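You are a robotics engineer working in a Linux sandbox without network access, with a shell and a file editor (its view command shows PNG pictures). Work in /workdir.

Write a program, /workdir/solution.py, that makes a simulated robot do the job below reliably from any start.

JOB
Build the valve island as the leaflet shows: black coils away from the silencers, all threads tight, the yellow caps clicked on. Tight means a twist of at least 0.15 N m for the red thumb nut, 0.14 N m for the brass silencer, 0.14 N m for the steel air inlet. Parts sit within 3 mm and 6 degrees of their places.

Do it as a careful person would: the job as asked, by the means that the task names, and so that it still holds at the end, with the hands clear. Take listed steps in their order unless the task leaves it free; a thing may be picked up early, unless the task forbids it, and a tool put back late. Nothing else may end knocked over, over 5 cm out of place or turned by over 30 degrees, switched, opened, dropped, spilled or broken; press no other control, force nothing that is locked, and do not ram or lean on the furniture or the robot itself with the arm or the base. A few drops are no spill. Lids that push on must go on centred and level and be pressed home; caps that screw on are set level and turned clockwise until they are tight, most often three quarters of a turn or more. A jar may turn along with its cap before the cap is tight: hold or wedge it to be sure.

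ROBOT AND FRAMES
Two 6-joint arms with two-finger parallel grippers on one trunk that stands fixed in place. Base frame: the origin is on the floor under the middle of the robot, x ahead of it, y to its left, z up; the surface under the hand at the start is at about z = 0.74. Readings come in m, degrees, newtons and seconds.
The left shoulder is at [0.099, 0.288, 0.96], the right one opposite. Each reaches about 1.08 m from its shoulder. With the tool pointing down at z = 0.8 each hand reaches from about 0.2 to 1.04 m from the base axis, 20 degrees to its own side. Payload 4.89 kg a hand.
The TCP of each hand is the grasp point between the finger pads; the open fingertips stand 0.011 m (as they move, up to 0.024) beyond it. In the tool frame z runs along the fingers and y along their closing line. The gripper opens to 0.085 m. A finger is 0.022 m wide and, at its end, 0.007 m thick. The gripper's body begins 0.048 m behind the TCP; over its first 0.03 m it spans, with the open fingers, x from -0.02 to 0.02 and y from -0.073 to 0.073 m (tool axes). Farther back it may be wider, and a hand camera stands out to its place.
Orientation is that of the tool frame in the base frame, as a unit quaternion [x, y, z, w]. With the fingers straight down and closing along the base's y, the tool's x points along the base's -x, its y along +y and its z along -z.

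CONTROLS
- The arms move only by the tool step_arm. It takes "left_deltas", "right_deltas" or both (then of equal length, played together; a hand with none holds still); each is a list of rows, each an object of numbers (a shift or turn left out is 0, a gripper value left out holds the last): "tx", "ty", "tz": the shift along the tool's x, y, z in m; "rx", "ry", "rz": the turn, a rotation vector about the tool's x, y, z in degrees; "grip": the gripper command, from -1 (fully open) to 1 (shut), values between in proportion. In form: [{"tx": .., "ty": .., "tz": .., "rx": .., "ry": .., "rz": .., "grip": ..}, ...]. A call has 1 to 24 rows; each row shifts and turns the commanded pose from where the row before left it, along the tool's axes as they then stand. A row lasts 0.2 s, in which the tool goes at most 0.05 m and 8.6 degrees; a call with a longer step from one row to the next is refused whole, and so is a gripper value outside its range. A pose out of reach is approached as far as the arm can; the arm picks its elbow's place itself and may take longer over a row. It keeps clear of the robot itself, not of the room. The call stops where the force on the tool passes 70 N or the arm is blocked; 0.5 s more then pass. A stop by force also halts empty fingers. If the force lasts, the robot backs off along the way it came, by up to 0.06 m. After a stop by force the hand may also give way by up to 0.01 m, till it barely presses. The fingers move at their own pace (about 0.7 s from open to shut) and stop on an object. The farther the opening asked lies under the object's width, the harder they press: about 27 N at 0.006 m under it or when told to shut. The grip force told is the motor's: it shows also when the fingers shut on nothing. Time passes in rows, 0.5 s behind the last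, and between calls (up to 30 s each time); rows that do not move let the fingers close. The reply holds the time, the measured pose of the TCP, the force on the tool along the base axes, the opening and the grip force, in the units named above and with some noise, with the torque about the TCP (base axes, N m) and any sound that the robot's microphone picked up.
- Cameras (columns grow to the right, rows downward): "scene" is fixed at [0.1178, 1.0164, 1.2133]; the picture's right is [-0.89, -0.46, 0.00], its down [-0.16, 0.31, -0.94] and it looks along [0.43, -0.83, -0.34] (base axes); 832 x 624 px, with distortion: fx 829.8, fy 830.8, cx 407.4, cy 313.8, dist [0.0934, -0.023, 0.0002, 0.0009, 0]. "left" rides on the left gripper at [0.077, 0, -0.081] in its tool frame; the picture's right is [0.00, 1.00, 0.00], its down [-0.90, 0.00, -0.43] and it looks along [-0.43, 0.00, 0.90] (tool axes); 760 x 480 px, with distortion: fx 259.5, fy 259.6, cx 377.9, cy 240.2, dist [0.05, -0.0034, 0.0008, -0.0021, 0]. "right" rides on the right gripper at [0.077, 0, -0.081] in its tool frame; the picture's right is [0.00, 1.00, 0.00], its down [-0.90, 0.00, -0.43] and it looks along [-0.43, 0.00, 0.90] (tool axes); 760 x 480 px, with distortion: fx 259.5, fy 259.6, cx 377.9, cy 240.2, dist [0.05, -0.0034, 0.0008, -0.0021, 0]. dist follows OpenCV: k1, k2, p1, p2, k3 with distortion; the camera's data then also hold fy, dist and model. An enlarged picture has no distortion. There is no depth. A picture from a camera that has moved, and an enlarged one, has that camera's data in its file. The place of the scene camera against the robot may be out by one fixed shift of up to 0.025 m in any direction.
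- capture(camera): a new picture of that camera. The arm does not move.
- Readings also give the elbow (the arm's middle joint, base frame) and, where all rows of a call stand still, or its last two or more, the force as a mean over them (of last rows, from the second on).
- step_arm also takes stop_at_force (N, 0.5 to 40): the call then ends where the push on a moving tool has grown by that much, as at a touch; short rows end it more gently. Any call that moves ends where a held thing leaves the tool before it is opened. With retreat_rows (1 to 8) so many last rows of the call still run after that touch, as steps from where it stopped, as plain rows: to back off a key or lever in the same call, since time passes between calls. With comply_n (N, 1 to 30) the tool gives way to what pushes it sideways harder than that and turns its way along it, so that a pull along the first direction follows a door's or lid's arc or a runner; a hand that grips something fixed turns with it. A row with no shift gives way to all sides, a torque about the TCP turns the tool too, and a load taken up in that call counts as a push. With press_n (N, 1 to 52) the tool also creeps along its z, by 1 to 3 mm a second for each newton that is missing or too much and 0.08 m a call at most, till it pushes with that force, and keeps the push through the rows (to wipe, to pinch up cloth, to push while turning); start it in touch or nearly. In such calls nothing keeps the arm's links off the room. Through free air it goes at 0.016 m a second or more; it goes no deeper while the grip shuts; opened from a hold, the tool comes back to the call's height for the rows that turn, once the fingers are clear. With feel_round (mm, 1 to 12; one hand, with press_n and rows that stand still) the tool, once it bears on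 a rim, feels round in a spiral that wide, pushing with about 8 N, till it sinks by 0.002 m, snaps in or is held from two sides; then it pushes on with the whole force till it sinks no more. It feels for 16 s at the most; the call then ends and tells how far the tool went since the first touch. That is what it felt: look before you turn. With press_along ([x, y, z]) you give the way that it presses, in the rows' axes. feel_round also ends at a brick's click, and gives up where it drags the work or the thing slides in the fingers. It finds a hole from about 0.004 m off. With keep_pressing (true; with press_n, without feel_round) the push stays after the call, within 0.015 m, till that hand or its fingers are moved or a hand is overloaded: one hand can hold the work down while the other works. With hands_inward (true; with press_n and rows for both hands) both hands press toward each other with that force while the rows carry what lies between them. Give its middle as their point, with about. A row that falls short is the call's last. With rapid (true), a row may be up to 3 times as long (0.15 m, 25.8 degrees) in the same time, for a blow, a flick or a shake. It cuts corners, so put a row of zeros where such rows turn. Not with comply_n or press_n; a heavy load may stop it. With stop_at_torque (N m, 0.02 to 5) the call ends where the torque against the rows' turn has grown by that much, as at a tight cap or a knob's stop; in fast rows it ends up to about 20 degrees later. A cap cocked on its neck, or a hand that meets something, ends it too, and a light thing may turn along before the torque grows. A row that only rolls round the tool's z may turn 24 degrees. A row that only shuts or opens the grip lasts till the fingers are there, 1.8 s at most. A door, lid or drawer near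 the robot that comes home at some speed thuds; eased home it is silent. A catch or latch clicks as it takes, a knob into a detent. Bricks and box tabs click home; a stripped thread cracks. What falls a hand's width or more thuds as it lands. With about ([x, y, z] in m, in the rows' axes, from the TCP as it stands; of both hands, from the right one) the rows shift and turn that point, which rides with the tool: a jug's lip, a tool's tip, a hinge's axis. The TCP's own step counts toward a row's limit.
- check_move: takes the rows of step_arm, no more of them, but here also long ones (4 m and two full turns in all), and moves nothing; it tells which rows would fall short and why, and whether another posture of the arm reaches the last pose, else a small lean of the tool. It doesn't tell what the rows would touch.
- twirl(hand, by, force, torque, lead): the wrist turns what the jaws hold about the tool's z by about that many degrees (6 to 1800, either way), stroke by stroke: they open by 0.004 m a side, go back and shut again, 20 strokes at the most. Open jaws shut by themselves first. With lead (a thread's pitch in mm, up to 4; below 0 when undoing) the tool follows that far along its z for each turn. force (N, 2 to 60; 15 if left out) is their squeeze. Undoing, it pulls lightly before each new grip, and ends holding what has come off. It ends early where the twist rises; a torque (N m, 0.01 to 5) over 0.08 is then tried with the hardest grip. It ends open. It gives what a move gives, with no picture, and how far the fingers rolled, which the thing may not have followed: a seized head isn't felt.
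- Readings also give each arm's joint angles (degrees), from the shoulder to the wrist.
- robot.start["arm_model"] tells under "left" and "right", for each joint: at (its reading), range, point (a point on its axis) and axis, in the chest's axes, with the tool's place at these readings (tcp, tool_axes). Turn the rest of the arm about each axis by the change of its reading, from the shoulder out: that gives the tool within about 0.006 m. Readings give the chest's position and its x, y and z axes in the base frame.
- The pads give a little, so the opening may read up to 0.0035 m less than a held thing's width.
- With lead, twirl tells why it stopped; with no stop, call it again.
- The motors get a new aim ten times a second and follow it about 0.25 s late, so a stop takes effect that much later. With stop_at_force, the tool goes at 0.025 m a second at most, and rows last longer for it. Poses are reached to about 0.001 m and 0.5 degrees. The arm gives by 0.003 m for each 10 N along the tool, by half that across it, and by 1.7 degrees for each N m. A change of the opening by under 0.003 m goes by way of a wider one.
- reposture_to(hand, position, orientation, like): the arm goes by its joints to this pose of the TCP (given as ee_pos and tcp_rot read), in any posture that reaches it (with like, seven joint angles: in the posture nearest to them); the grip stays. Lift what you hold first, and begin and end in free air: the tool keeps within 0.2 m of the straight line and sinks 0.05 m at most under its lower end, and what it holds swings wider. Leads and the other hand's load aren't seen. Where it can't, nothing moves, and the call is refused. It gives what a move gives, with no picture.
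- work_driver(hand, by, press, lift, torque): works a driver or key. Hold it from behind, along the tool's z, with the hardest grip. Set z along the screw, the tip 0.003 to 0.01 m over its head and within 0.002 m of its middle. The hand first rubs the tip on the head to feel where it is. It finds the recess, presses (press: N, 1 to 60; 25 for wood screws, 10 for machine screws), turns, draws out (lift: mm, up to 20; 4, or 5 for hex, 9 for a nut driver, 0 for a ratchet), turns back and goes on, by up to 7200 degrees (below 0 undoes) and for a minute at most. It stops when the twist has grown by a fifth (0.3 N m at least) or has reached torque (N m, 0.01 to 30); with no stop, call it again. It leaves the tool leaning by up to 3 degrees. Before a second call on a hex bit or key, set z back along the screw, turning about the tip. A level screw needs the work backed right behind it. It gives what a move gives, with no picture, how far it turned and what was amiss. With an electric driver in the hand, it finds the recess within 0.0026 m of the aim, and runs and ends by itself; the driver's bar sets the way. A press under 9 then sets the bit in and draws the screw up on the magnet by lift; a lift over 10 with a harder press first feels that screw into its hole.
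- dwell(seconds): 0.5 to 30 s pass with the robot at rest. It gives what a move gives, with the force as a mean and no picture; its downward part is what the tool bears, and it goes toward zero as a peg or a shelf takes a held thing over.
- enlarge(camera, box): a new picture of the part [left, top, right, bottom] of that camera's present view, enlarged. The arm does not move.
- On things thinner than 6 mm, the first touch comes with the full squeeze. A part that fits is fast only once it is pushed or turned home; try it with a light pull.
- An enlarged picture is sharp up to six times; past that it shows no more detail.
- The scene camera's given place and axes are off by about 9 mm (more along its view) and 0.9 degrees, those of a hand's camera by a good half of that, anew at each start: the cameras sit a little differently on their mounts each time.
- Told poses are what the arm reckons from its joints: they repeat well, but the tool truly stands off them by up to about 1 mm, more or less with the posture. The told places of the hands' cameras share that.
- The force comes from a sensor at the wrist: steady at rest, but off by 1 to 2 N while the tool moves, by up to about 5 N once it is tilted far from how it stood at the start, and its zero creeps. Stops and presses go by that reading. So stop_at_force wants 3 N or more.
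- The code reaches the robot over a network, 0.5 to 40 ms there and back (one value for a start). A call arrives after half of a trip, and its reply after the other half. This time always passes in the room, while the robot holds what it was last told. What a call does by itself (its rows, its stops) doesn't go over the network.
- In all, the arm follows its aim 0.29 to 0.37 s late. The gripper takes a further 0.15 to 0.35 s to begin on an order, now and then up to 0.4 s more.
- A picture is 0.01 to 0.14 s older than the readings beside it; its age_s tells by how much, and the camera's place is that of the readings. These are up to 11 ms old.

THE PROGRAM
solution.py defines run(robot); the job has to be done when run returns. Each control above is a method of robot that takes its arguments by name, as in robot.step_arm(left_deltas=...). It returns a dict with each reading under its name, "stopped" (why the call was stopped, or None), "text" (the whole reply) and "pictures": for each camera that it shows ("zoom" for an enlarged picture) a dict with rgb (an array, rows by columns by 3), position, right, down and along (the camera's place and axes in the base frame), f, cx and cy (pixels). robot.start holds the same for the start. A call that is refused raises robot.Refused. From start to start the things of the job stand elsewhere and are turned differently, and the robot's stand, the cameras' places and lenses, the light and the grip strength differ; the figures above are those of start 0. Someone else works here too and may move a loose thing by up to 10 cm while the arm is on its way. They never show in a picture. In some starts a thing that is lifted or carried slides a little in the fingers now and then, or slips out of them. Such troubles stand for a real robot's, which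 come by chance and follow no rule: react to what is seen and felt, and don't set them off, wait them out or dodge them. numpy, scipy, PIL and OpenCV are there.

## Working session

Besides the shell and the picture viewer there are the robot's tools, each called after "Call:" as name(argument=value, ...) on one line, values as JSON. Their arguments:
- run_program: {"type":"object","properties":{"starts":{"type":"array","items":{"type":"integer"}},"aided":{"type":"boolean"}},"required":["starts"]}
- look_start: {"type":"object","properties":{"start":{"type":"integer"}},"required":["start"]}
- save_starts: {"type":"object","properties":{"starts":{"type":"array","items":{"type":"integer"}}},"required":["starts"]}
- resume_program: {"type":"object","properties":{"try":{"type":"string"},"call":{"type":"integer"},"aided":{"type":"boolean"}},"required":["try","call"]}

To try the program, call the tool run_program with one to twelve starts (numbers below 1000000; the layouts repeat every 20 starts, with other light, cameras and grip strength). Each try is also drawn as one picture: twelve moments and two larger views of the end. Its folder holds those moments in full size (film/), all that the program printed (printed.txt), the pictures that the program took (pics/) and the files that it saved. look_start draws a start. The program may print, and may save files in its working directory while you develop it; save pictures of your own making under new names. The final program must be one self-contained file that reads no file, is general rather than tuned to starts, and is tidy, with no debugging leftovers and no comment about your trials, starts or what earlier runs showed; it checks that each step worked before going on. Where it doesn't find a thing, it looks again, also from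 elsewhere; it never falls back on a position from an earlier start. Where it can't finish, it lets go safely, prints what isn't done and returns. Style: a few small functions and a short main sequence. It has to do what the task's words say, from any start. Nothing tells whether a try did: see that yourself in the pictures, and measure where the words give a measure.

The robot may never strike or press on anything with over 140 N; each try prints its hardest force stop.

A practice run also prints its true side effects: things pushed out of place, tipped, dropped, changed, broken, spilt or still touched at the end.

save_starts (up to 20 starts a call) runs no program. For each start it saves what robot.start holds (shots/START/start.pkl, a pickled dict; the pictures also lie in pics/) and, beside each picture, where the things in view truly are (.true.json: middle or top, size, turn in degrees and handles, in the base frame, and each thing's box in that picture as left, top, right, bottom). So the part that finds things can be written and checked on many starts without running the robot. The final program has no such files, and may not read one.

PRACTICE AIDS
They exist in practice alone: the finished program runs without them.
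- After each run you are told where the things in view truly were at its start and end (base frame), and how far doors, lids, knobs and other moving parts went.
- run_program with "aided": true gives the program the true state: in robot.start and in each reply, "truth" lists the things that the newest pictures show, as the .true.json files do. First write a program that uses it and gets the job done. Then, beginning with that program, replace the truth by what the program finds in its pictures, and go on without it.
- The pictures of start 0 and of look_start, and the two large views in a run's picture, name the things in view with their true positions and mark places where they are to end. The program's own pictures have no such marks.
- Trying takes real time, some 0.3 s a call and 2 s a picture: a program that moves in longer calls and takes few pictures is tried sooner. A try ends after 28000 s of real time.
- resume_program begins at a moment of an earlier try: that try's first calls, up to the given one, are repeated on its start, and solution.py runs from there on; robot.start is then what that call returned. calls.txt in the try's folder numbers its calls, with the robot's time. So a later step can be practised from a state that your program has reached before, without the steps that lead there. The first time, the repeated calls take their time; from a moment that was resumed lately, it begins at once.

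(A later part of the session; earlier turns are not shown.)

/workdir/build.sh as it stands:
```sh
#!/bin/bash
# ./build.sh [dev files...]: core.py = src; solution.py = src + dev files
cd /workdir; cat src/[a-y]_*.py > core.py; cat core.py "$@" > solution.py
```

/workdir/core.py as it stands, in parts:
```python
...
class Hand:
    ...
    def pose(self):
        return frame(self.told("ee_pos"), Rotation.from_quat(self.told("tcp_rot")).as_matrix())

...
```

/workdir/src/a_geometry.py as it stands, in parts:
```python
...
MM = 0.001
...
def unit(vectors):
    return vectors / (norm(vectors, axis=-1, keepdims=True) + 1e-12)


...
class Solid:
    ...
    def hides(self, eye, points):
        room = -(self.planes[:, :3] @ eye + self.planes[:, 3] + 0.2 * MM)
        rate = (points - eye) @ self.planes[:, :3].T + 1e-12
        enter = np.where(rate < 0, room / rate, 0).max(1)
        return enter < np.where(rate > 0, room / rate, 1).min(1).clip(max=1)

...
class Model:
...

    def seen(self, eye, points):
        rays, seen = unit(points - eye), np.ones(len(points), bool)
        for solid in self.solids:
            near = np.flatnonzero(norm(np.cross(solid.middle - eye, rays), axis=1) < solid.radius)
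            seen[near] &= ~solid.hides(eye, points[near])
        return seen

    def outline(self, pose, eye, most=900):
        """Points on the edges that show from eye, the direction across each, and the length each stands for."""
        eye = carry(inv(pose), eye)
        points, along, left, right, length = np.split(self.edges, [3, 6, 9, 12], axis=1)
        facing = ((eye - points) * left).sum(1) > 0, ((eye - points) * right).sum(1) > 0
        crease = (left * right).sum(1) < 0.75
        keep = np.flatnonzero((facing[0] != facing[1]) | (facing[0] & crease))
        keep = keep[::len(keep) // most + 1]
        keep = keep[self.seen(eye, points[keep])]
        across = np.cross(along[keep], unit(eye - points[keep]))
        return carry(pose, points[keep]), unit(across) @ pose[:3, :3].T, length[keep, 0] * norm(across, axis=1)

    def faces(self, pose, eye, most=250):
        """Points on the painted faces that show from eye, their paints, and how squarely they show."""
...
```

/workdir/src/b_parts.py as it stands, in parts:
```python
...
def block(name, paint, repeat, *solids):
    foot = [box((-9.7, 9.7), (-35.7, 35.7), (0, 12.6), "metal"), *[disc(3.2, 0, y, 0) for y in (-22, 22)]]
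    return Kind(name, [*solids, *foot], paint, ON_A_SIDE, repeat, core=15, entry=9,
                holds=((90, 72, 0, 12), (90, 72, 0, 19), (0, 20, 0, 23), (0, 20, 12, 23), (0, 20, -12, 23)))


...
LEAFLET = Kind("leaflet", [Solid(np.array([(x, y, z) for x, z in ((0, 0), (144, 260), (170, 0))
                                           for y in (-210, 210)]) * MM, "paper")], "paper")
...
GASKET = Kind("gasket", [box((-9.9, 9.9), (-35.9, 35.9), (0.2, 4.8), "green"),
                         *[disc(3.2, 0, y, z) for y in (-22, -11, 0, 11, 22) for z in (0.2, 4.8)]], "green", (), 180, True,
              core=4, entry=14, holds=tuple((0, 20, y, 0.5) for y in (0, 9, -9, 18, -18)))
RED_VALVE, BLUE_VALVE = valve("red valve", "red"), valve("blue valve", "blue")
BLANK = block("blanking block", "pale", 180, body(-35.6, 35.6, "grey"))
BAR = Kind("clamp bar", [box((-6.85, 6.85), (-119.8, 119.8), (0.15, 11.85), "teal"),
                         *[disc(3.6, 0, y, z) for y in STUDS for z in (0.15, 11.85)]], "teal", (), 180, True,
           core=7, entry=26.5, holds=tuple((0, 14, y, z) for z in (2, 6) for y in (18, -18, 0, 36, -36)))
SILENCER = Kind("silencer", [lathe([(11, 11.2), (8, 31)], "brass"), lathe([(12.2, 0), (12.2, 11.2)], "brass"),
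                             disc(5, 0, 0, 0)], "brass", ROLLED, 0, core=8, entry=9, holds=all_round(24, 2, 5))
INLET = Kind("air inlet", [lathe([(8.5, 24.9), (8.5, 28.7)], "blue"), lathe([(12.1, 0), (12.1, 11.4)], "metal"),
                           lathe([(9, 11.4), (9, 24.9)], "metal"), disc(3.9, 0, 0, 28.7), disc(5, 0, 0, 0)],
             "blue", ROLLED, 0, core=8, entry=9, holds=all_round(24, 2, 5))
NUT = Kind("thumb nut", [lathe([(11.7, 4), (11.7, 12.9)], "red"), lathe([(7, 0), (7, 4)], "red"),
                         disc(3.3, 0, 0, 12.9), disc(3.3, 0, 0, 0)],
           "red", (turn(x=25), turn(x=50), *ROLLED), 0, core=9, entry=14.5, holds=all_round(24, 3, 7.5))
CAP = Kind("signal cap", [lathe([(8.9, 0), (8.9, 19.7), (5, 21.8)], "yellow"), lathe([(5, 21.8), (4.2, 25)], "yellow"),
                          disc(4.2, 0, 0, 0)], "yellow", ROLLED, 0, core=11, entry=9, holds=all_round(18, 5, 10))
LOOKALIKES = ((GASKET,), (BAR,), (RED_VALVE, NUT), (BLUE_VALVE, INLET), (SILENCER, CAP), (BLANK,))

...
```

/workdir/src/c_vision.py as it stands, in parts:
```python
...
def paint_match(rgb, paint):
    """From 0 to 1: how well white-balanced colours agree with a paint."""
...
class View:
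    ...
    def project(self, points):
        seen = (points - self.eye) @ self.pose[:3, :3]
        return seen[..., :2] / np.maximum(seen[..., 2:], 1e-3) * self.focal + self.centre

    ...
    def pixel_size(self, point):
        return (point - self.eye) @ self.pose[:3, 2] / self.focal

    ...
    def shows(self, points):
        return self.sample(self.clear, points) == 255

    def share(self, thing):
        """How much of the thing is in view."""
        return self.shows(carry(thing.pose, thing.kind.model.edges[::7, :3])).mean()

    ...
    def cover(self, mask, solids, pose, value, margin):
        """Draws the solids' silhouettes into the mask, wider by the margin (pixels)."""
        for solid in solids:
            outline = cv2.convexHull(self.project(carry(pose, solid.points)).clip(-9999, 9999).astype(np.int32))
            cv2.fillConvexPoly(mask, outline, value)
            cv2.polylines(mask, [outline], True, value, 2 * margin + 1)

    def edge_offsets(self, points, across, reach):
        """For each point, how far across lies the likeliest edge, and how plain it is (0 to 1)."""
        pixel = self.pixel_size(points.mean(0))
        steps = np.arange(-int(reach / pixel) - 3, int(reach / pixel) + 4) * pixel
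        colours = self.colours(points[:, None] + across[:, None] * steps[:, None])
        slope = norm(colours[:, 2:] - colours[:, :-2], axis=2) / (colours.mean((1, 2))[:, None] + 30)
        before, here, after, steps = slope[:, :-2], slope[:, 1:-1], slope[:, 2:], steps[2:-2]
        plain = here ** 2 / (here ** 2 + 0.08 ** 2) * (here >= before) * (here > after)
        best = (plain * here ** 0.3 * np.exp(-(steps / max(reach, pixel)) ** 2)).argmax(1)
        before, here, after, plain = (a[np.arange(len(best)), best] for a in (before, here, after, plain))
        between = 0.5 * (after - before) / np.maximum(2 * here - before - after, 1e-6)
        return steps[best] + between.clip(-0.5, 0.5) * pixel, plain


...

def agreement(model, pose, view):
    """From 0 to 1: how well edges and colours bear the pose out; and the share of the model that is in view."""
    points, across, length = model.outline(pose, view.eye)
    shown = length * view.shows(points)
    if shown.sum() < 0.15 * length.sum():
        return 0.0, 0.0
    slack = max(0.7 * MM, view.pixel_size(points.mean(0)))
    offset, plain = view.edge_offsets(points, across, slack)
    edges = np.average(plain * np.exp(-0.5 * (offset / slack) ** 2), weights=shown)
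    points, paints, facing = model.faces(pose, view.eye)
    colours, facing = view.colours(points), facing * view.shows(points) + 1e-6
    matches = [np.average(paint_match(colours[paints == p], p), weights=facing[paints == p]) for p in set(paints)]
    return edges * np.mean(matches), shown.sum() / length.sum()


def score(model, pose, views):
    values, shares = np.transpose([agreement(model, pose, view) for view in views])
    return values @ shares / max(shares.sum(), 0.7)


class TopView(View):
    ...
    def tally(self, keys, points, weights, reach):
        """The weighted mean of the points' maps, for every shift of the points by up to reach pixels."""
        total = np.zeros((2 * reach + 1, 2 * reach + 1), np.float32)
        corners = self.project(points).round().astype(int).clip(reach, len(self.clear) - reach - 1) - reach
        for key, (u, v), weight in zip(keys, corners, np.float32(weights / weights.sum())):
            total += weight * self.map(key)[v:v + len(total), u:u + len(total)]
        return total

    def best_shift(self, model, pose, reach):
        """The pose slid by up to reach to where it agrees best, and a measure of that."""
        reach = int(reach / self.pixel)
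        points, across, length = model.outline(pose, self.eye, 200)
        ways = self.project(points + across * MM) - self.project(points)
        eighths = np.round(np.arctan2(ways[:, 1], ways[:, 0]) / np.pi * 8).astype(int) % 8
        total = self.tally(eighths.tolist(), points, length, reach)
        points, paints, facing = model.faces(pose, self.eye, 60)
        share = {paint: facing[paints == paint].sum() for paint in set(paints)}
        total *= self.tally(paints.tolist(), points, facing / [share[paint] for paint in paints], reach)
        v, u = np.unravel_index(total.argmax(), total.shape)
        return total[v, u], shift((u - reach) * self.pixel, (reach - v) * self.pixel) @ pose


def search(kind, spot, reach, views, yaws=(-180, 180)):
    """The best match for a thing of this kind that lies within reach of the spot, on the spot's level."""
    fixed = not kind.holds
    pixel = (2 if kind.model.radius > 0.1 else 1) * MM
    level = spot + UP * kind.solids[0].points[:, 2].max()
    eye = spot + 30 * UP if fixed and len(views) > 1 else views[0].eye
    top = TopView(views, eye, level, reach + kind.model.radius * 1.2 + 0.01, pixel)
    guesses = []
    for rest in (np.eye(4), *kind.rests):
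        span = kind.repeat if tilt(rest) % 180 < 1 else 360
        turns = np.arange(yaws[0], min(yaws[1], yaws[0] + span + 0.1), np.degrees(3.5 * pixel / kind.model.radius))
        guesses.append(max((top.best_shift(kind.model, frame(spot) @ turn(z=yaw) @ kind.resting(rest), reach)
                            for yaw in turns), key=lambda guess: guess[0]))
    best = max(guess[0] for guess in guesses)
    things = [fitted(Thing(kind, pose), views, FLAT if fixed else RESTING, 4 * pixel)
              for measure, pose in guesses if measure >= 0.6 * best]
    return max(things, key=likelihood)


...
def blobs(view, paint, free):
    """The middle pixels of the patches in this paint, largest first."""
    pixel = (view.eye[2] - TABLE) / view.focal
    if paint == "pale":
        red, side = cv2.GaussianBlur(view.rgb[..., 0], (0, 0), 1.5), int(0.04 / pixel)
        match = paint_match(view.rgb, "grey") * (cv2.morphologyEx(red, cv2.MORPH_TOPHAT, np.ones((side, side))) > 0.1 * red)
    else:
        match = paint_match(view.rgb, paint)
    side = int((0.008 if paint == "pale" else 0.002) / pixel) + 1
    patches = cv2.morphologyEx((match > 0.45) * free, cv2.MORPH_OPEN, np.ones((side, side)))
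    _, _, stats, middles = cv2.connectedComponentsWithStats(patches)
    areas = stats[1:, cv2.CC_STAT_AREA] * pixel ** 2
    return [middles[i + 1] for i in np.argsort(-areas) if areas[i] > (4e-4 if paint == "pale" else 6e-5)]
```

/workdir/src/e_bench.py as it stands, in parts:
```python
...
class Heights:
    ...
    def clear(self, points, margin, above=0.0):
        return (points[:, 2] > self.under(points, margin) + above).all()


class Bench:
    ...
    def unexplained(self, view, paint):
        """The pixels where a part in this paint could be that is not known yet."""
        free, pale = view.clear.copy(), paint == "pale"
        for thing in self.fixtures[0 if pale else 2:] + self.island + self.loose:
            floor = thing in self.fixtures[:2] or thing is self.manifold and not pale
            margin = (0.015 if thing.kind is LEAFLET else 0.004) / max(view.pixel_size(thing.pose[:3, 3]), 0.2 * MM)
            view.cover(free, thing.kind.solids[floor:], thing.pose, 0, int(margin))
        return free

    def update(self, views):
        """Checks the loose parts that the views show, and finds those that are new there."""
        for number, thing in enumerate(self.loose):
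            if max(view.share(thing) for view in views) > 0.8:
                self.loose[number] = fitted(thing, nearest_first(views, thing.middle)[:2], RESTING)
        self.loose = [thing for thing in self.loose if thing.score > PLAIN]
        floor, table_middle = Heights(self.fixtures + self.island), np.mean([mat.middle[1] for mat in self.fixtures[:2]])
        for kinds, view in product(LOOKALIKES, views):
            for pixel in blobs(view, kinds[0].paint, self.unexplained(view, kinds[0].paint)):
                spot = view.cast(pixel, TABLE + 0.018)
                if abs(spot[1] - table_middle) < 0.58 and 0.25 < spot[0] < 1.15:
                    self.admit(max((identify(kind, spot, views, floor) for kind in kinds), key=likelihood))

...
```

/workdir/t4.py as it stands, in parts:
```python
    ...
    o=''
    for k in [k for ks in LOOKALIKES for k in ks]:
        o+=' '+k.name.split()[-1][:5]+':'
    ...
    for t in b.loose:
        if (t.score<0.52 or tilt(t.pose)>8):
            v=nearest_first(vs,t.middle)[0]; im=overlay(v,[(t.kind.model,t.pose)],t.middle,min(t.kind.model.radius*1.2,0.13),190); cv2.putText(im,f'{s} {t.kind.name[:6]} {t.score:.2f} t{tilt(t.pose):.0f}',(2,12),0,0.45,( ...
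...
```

View /workdir/view/t.png

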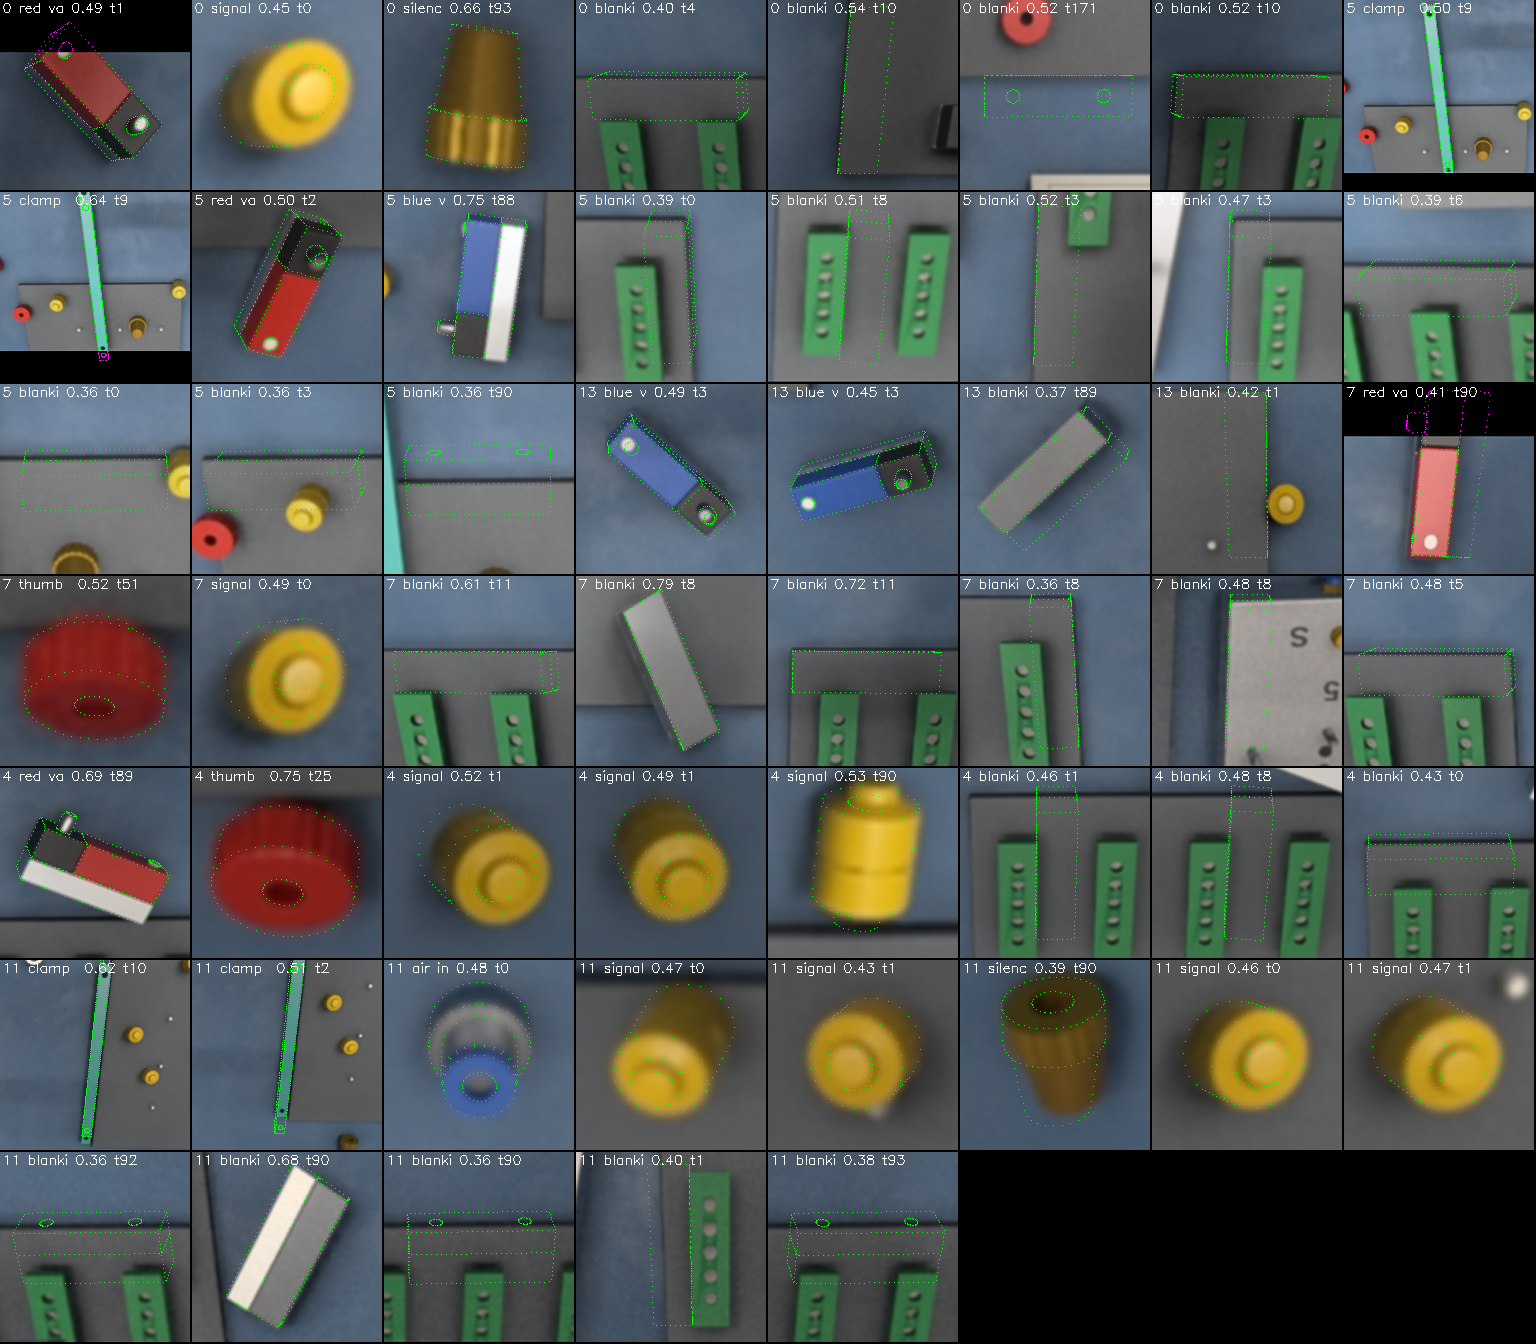

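```bash
cd /workdir; python - <<'EOF'
s=open('src/a_geometry.py').read()
a=s.index('    def seen(self'); b=s.index('    def outline')
s=s[:a]+'''    def seen(self, eye, points):
        rays, seen = unit(points - eye), np.ones(len(points), bool)
        for solid in self.solids:
            if np.ptp(solid.points[:, 2]) > 0.2 * MM:
                towards = solid.middle - eye
                near = np.flatnonzero(towards @ towards - (rays @ towards) ** 2 < solid.radius ** 2)
                seen[near] &= ~solid.hides(eye, points[near])
        return seen

'''+s[b:]
s=s.replace('''            if np.ptp(solid.points[:, 2]) > 0.2 * MM:
''','''            if solid.hull.volume > (2 * MM) ** 3:
''')
open('src/a_geometry.py','w').write(s)

s=open('src/b_parts.py').read()
s=s.replace('LOOKALIKES = ((GASKET,), (BAR,), (RED_VALVE, NUT), (BLUE_VALVE, INLET), (SILENCER, CAP), (BLANK,))','''TELLTALES = {"green": [GASKET], "teal": [BAR], "red": [RED_VALVE, NUT], "blue": [BLUE_VALVE, INLET],
             "yellow": [SILENCER, CAP], "grey": [BLANK], "pale": [BLANK]}''').replace('block("blanking block", "pale"','block("blanking block", "grey"')
open('src/b_parts.py','w').write(s)

s=open('src/c_vision.py').read()
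a=s.index('def agreement'); b=s.index('def score(')
s=s[:a]+'''def agreement(model, pose, view):
    """From 0 to 1: how well edges and colours bear the pose out; and the share of the model that is in view."""
    points, across, length = view.outline(model, pose)
    shown = length * view.shows(points)
    if shown.sum() < 0.15 * length.sum():
        return 0.0, 0.0
    slack = max(0.7 * MM, view.pixel_size(points.mean(0)))
    offset, plain = view.edge_offsets(points, across, slack)
    edges = np.average(plain * np.exp(-0.5 * (offset / slack) ** 2), weights=shown)
    points, paints, facing = model.faces(pose, view.eye)
    colours, facing = view.colours(points), facing * view.shows(points) + 1e-6
    matches = [np.average(paint_match(colours[paints == p], p), weights=facing[paints == p]) for p in set(paints)]
    return edges * np.mean(matches), shown.sum() / length.sum()


'''+s[b:]
s=s.replace('''    def edge_offsets(self''','''    def outline(self, model, pose, most=900):
        """The model's outline; edges that fall on one line of the picture share their weight."""
        points, across, length = model.outline(pose, self.eye, most)
        flat = self.project(points) * self.pixel_size(points.mean(0))
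        ways = unit(self.project(points + across * MM) - self.project(points))
        gaps = flat[:, None] - flat
        close = np.exp(-((gaps * ways).sum(2) / (0.8 * MM)) ** 2 - (gaps ** 2).sum(2) / (5 * MM) ** 2)
        return points, across, length / (close @ length + 2 * MM)

    def edge_offsets(self''')
s=s.replace('''        points, across, length = model.outline(pose, self.eye, 200)
''','''        points, across, length = self.outline(model, pose, 130 if model.radius < 0.1 else 500)
''').replace("model.faces(pose, self.eye, 60)","model.faces(pose, self.eye, 50 if model.radius < 0.1 else 200)")
s=s.replace("        total *= self.tally(paints.tolist(), points, facing / [share[paint] for paint in paints], reach)","        total *= self.tally(paints.tolist(), points, facing / [share[paint] for paint in paints], reach) ** 2")
s=s.replace("pixel = (2 if kind.model.radius > 0.1 else 1) * MM","pixel = np.clip(kind.model.radius / 30, MM, 2 * MM)")
a=s.index('    if paint == "pale":\n        red, side'); b=s.index('    _, _, stats')
s=s[:a]+'''    match, least = paint_match(view.rgb, paint), 0.008 if paint in ("grey", "pale") else 0.002
    if paint == "pale":
        light, side = cv2.GaussianBlur(view.rgb[..., 1], (0, 0), 1.5), int(0.04 / pixel)
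        match *= cv2.morphologyEx(light, cv2.MORPH_TOPHAT, np.ones((side, side))) > 0.12 * light
    patches = cv2.morphologyEx((match > 0.45) * free, cv2.MORPH_OPEN, np.ones((int(least / pixel) + 1,) * 2))
'''+s[b:]
s=s.replace('''(4e-4 if paint == "pale" else 6e-5)]''','''5e-5 + 4 * least ** 2]''')
open('src/c_vision.py','w').write(s)

s=open('src/e_bench.py').read()
a=s.index('        free, pale = view'); b=s.index('    def update')
s=s[:a]+'''        free, mats = view.clear.copy(), self.fixtures[:2]
        floors = {"grey": [], "pale": mats}.get(paint, mats + [self.manifold])
        for thing in self.fixtures[0 if paint in ("grey", "pale") else 2:] + self.island + self.loose:
            margin = (0.015 if thing.kind is LEAFLET else 0.004) / max(view.pixel_size(thing.pose[:3, 3]), 0.2 * MM)
            view.cover(free, thing.kind.solids[thing in floors:], thing.pose, 0, int(margin))
        return free

'''+s[b:]
s=s.replace('''        for kinds, view in product(LOOKALIKES, views):
            for pixel in blobs(view, kinds[0].paint, self.unexplained(view, kinds[0].paint)):''','''        for (paint, kinds), view in product(TELLTALES.items(), views):
            for pixel in blobs(view, paint, self.unexplained(view, paint)):''')
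open('src/e_bench.py','w').write(s)
EOF
./build.sh; sed -i 's/for k in \[k for ks in LOOKALIKES for k in ks\]/for k in dict.fromkeys(k for ks in TELLTALES.values() for k in ks)/; s/t.score<0.52/t.score<0.45/' t4.py; time python t4.py
```

```text
0 1.6 11.2s 25 [55.  1.] 0.3 0.56 [  74. -559.] 0.4 0.52 [ 258. -297.] 0.1 0.47
     gaske: 61 60 57 59 60 bar: 52/e6 valve: 45 52 nut: 69 85 valve: 51 58 inlet: 75 silen: 53 66/t93 cap: 55 45 55 58 block: 70/e3 39/e228/t7 36/e254/t91 42/e316/t10 44/e203 44/e708
2 1.7 14.9s 23 [55.  0.] 0.0 0.60 [  75. -560.] -0.0 0.62 [ 255. -261.] 3.3 0.71
     gaske: 72 73 74 69 70 bar: 91 valve: 67 50/e4 nut: 91 82 valve: 63 64/e6 inlet: 73 silen: 63 69 cap: 69 74 68 70 block: 65 39/e279/t9 37/e220/t94 43/e295/t10
3 1.5 13.7s 24 [54.  0.] -0.0 0.56 [  86. -567.] 0.3 0.56 [ 259. -230.] 1.9 0.66
     gaske: 64 66 62 66 70 bar: 59/e5 valve: 65 62 nut: 62 82 valve: 57 68 inlet: 65 silen: 61 60 cap: 69 70 71 72 block: 72 54/e568/t8 53/e759/t8 41/e265/t8 44/e898
4 1.7 16.4s 26 [54. -1.] -0.0 0.61 [  75. -559.] -0.1 0.55 [ 254. -289.] 2.8 0.62
     gaske: 75 75 76 74 78 bar: 60/e26 86 valve: 68/t89 59/e4 nut: 78 75/t25 valve: 68 51 inlet: 65 silen: 68 77 cap: 51 50/e3 54/t90 63 block: 59/e4/t8 40/e321/t90 40/e274/t82 48/e284/t11 38/e299/t90 38/e582
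5 1.6 15.2s 24 [55.  0.] 0.1 0.52 [  75. -560.] 0.0 0.56 [ 255. -242.] -1.2 0.63
     gaske: 71 73 72 72 50/e4 bar: 50/e8/t9 61/e24/t9 valve: 58 49/e5 nut: 89 88 valve: 67 72/t88 inlet: 77 silen: 65 71 cap: 74 73 73 78 block: 63 40/e223/t90 44/e264 39/e122/t90
6 1.6 16.0s 26 [55.  2.] 0.6 0.51 [  76. -561.] 0.0 0.49 [ 263. -294.] -0.2 0.56
     gaske: 57 62 58 62 54 bar: 64/e13/t8 54/e29/t7 valve: 50/e4 53/e5 nut: 51 76 valve: 45/e7 53/e4 inlet: 65 silen: 51 60 cap: 62 68 67 64 block: 70/e3 57/e500/t8 45/e716/t6 50/e895/t7 36/e397/t14 39/e864/t10
7 1.8 12.1s 26 [55.  0.] 0.1 0.66 [  76. -559.] 0.2 0.59 [ 239. -187.] 0.7 0.72
     gaske: 75 76 74 74 73 bar: 81 valve: 66 MISSING nut: 71 52/t51 valve: 68 66 inlet: 68 silen: 66 69 cap: 64 64 64 50 block: 66 52/e214 46/e13/t8 49/e251/t7 53/e199 37/e369/t8 46/e203/t11 57/e462
8 1.7 17.7s 20 [52. -0.] -0.4 0.49 [  75. -561.] 0.1 0.56 [ 263. -292.] 1.5 0.57
     gaske: 53 66 64 64 60 bar: 58/e7/t9 valve: 57 67 nut: 54 87 valve: 57 56/e4 inlet: 55 silen: 50 66 cap: 45 73 72 70 block: 54/e3
9 1.7 17.8s 24 [55. -1.] -0.0 0.62 [  75. -560.] -0.0 0.64 [ 237. -328.] 1.7 0.58
     gaske: 66 65 65 65 74 bar: 73/e12 53/e9 valve: 53/e4/t12 67 nut: 84 76 valve: 70 46 inlet: 67 silen: 75 71 cap: 68 62 51 73 block: 76 43/e307/t8 39/e236/t90 36/e827
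10 1.7 13.3s 21 [53.  1.] 0.6 0.48 [  71. -552.] 0.1 0.58 [ 257. -286.] -1.4 0.63
     gaske: 65 63 66 65 64 bar: 51/e27/t7 72/e7/t7 valve: 40 67 nut: 60/t49 87 valve: 52 56 inlet: 69 silen: 65 68 cap: 61 61 60 71 block: 64/e4
11 1.4 14.1s 27 [54. -0.] 0.0 0.57 [  75. -561.] -0.5 0.42 [ 235. -279.] -1.8 0.55
     gaske: 75 73 67 67 68 bar: 59/e13/t10 52/e29 valve: 63 57 nut: 75 52 valve: 69 51/e9 inlet: 49 silen: 62 38/t90 cap: 48 43 47 48 block: 46/e485/t6 60/e675/t7 65/t90 37/e190/t82 45/e240/t91 40/e620 40/e342/t9
12 1.6 15.7s 23 [54.  1.] -0.0 0.67 [  74. -559.] -0.1 0.61 [ 249. -215.] 4.2 0.59
     gaske: 69 74 75 75 77 bar: 50/e32 78/t18 valve: 65 73 nut: 79 80 valve: 58/t7 72 inlet: 60 silen: 71 73 cap: 60 68 68 68 block: 62/t87 52/e243 47/e318
13 1.6 13.7s 25 [54. -0.] 0.3 0.45 [  75. -561.] -0.1 0.47 [ 260. -240.] -2.0 0.55
     gaske: 63 63 58 58 60 bar: 64 valve: 57 55 nut: 64 60 valve: 48/t8 44 inlet: 53 silen: 57 62 cap: 60 57 57 58 block: 39 48/e325/t6 52/e580/t8 41/e248/t8 37/e345/t8 48/e341/t6
14 1.6 13.6s 24 [54.  0.] 0.0 0.59 [  76. -561.] -0.1 0.46 [ 266. -216.] -0.9 0.76
     gaske: 75 76 70 75 69 bar: 68/e6/t6 72/e14/t6 valve: 77 43/e5 nut: 67/t49 68 valve: 71 38/e6 inlet: 65 silen: 52/t88 53/t90 cap: 42/e8 58 60 60 block: 61 53/e257/t8 61/e524/t7 45/e186/t91
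16 1.6 15.5s 22 [54.  0.] 0.1 0.63 [  75. -559.] 0.6 0.58 [ 258. -306.] -1.9 0.65
     gaske: 69 71 71 77 75 bar: 49/e33 valve: 62 63 nut: 69 59 valve: 60 70 inlet: 52 silen: 64 53 cap: 59/t90 62 69 62 block: 36/e140/t8 75/e10/t8 38/e112/t94
17 1.6 16.1s 24 [54. -0.] -0.1 0.56 [  76. -560.] -0.4 0.53 [ 263. -281.] -0.2 0.56
     gaske: 69 71 71 71 68 bar: 61 valve: 62 61 nut: 60 54 valve: 62 66 inlet: 52 silen: 52 48 cap: 50/e3 45 45 43 block: 78 51/e382/t6 52/e629/t8 39/e224 50/e400/t6
real	4m23.574s
user	4m25.654s
sys	0m0.694s
```

View /workdir/view/t.png

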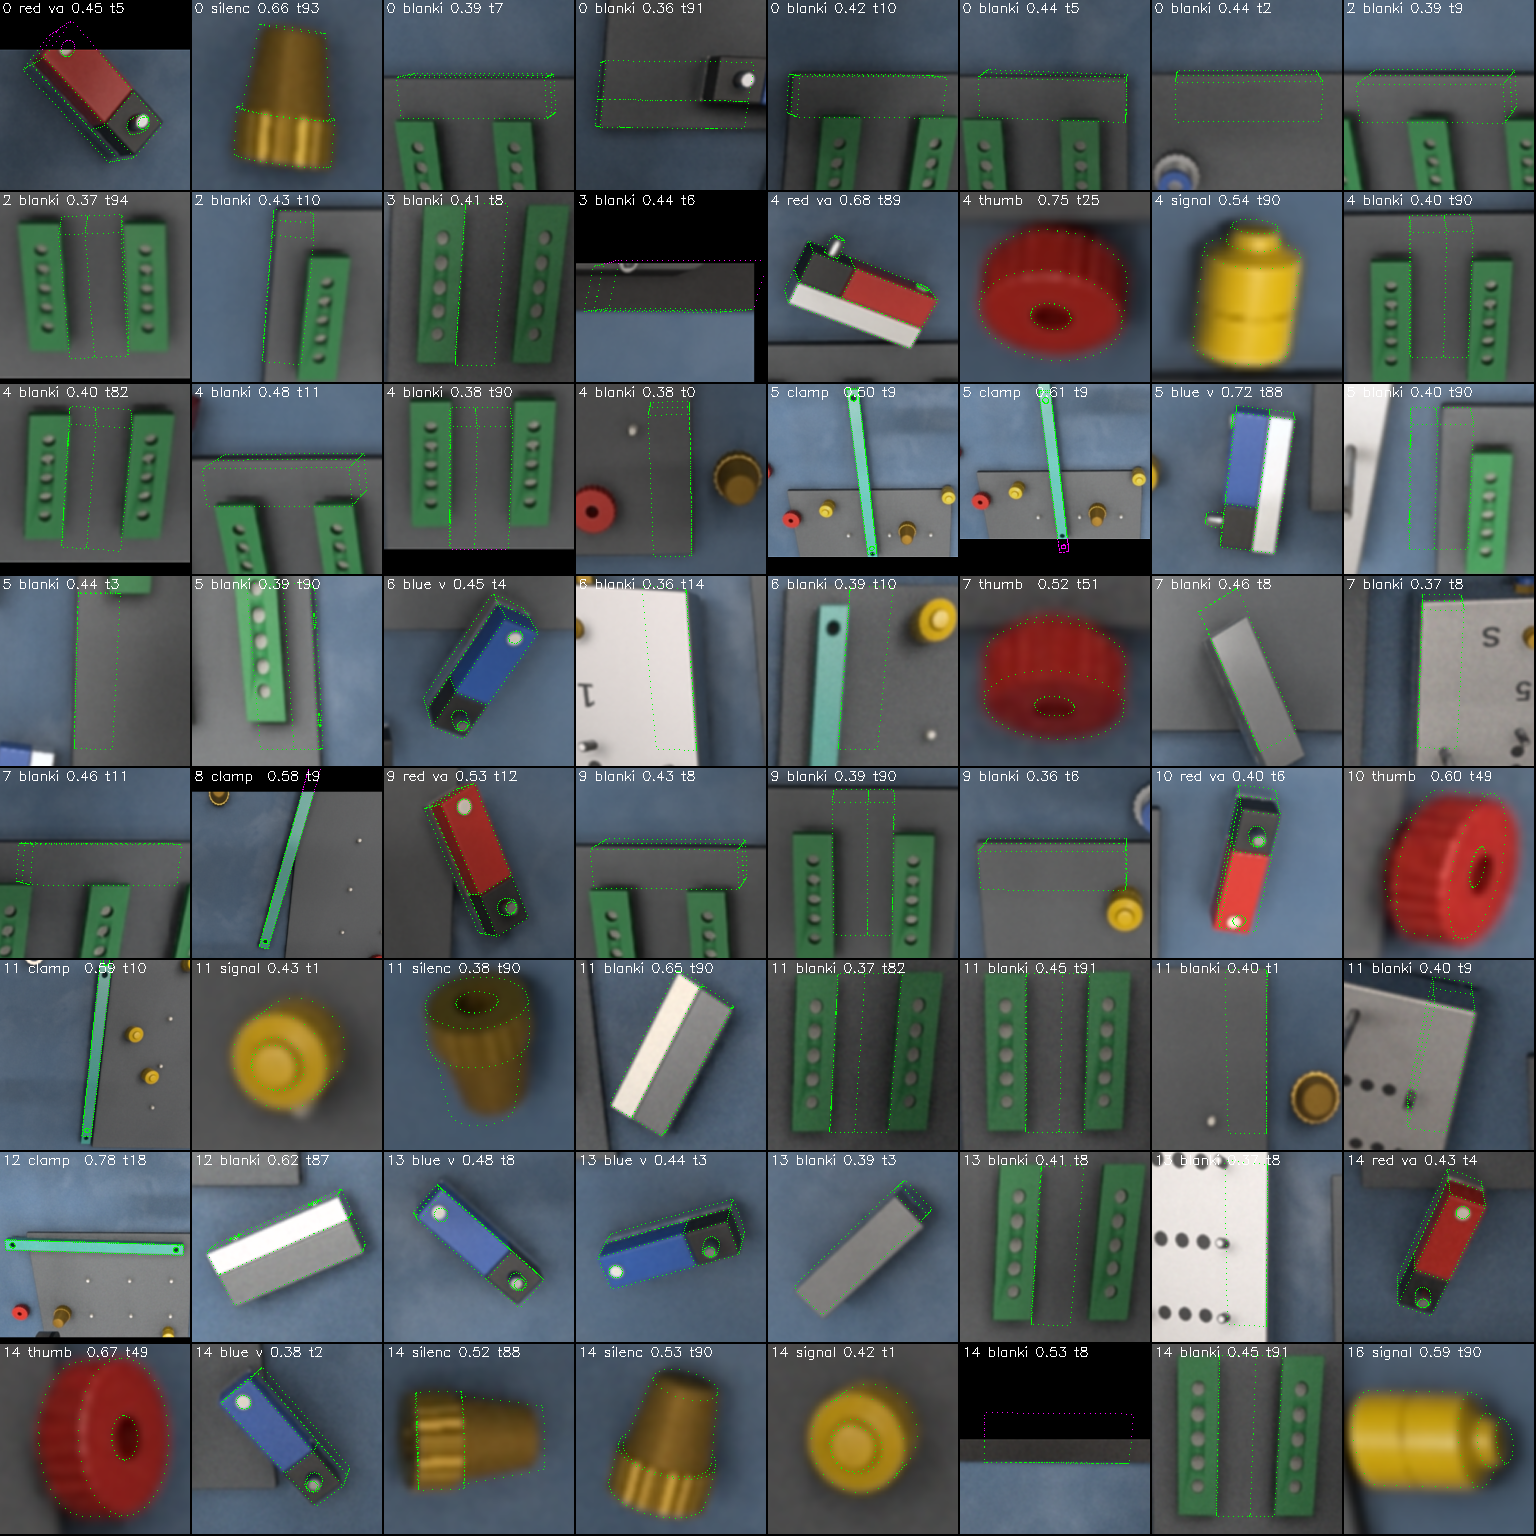

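```bash
cd /workdir; ls; wc -l src/*; cat build.sh
```

```text
build.sh
calibs.pkl
col.py
core.py
dev.py
exp1.py
fitdim.py
geo.py
geo2.py
geo3.py
geo4.py
grip_view.py
hook.py
leaf.py
lib0.py
mkcal.py
mont.py
mos.py
pics
runs
shots
solution.py
src
start0
t1.py
t2.py
t3.py
t4.py
t5.py
t6.py
tile.py
view
  195 src/a_geometry.py
  153 src/b_parts.py
  235 src/c_vision.py
  136 src/d_hand.py
   94 src/e_bench.py
   64 src/f_survey.py
  877 total
#!/bin/bash
# ./build.sh [dev files...]: core.py = src; solution.py = src + dev files
cd /workdir; cat src/[a-y]_*.py > core.py; cat core.py "$@" > solution.py
```

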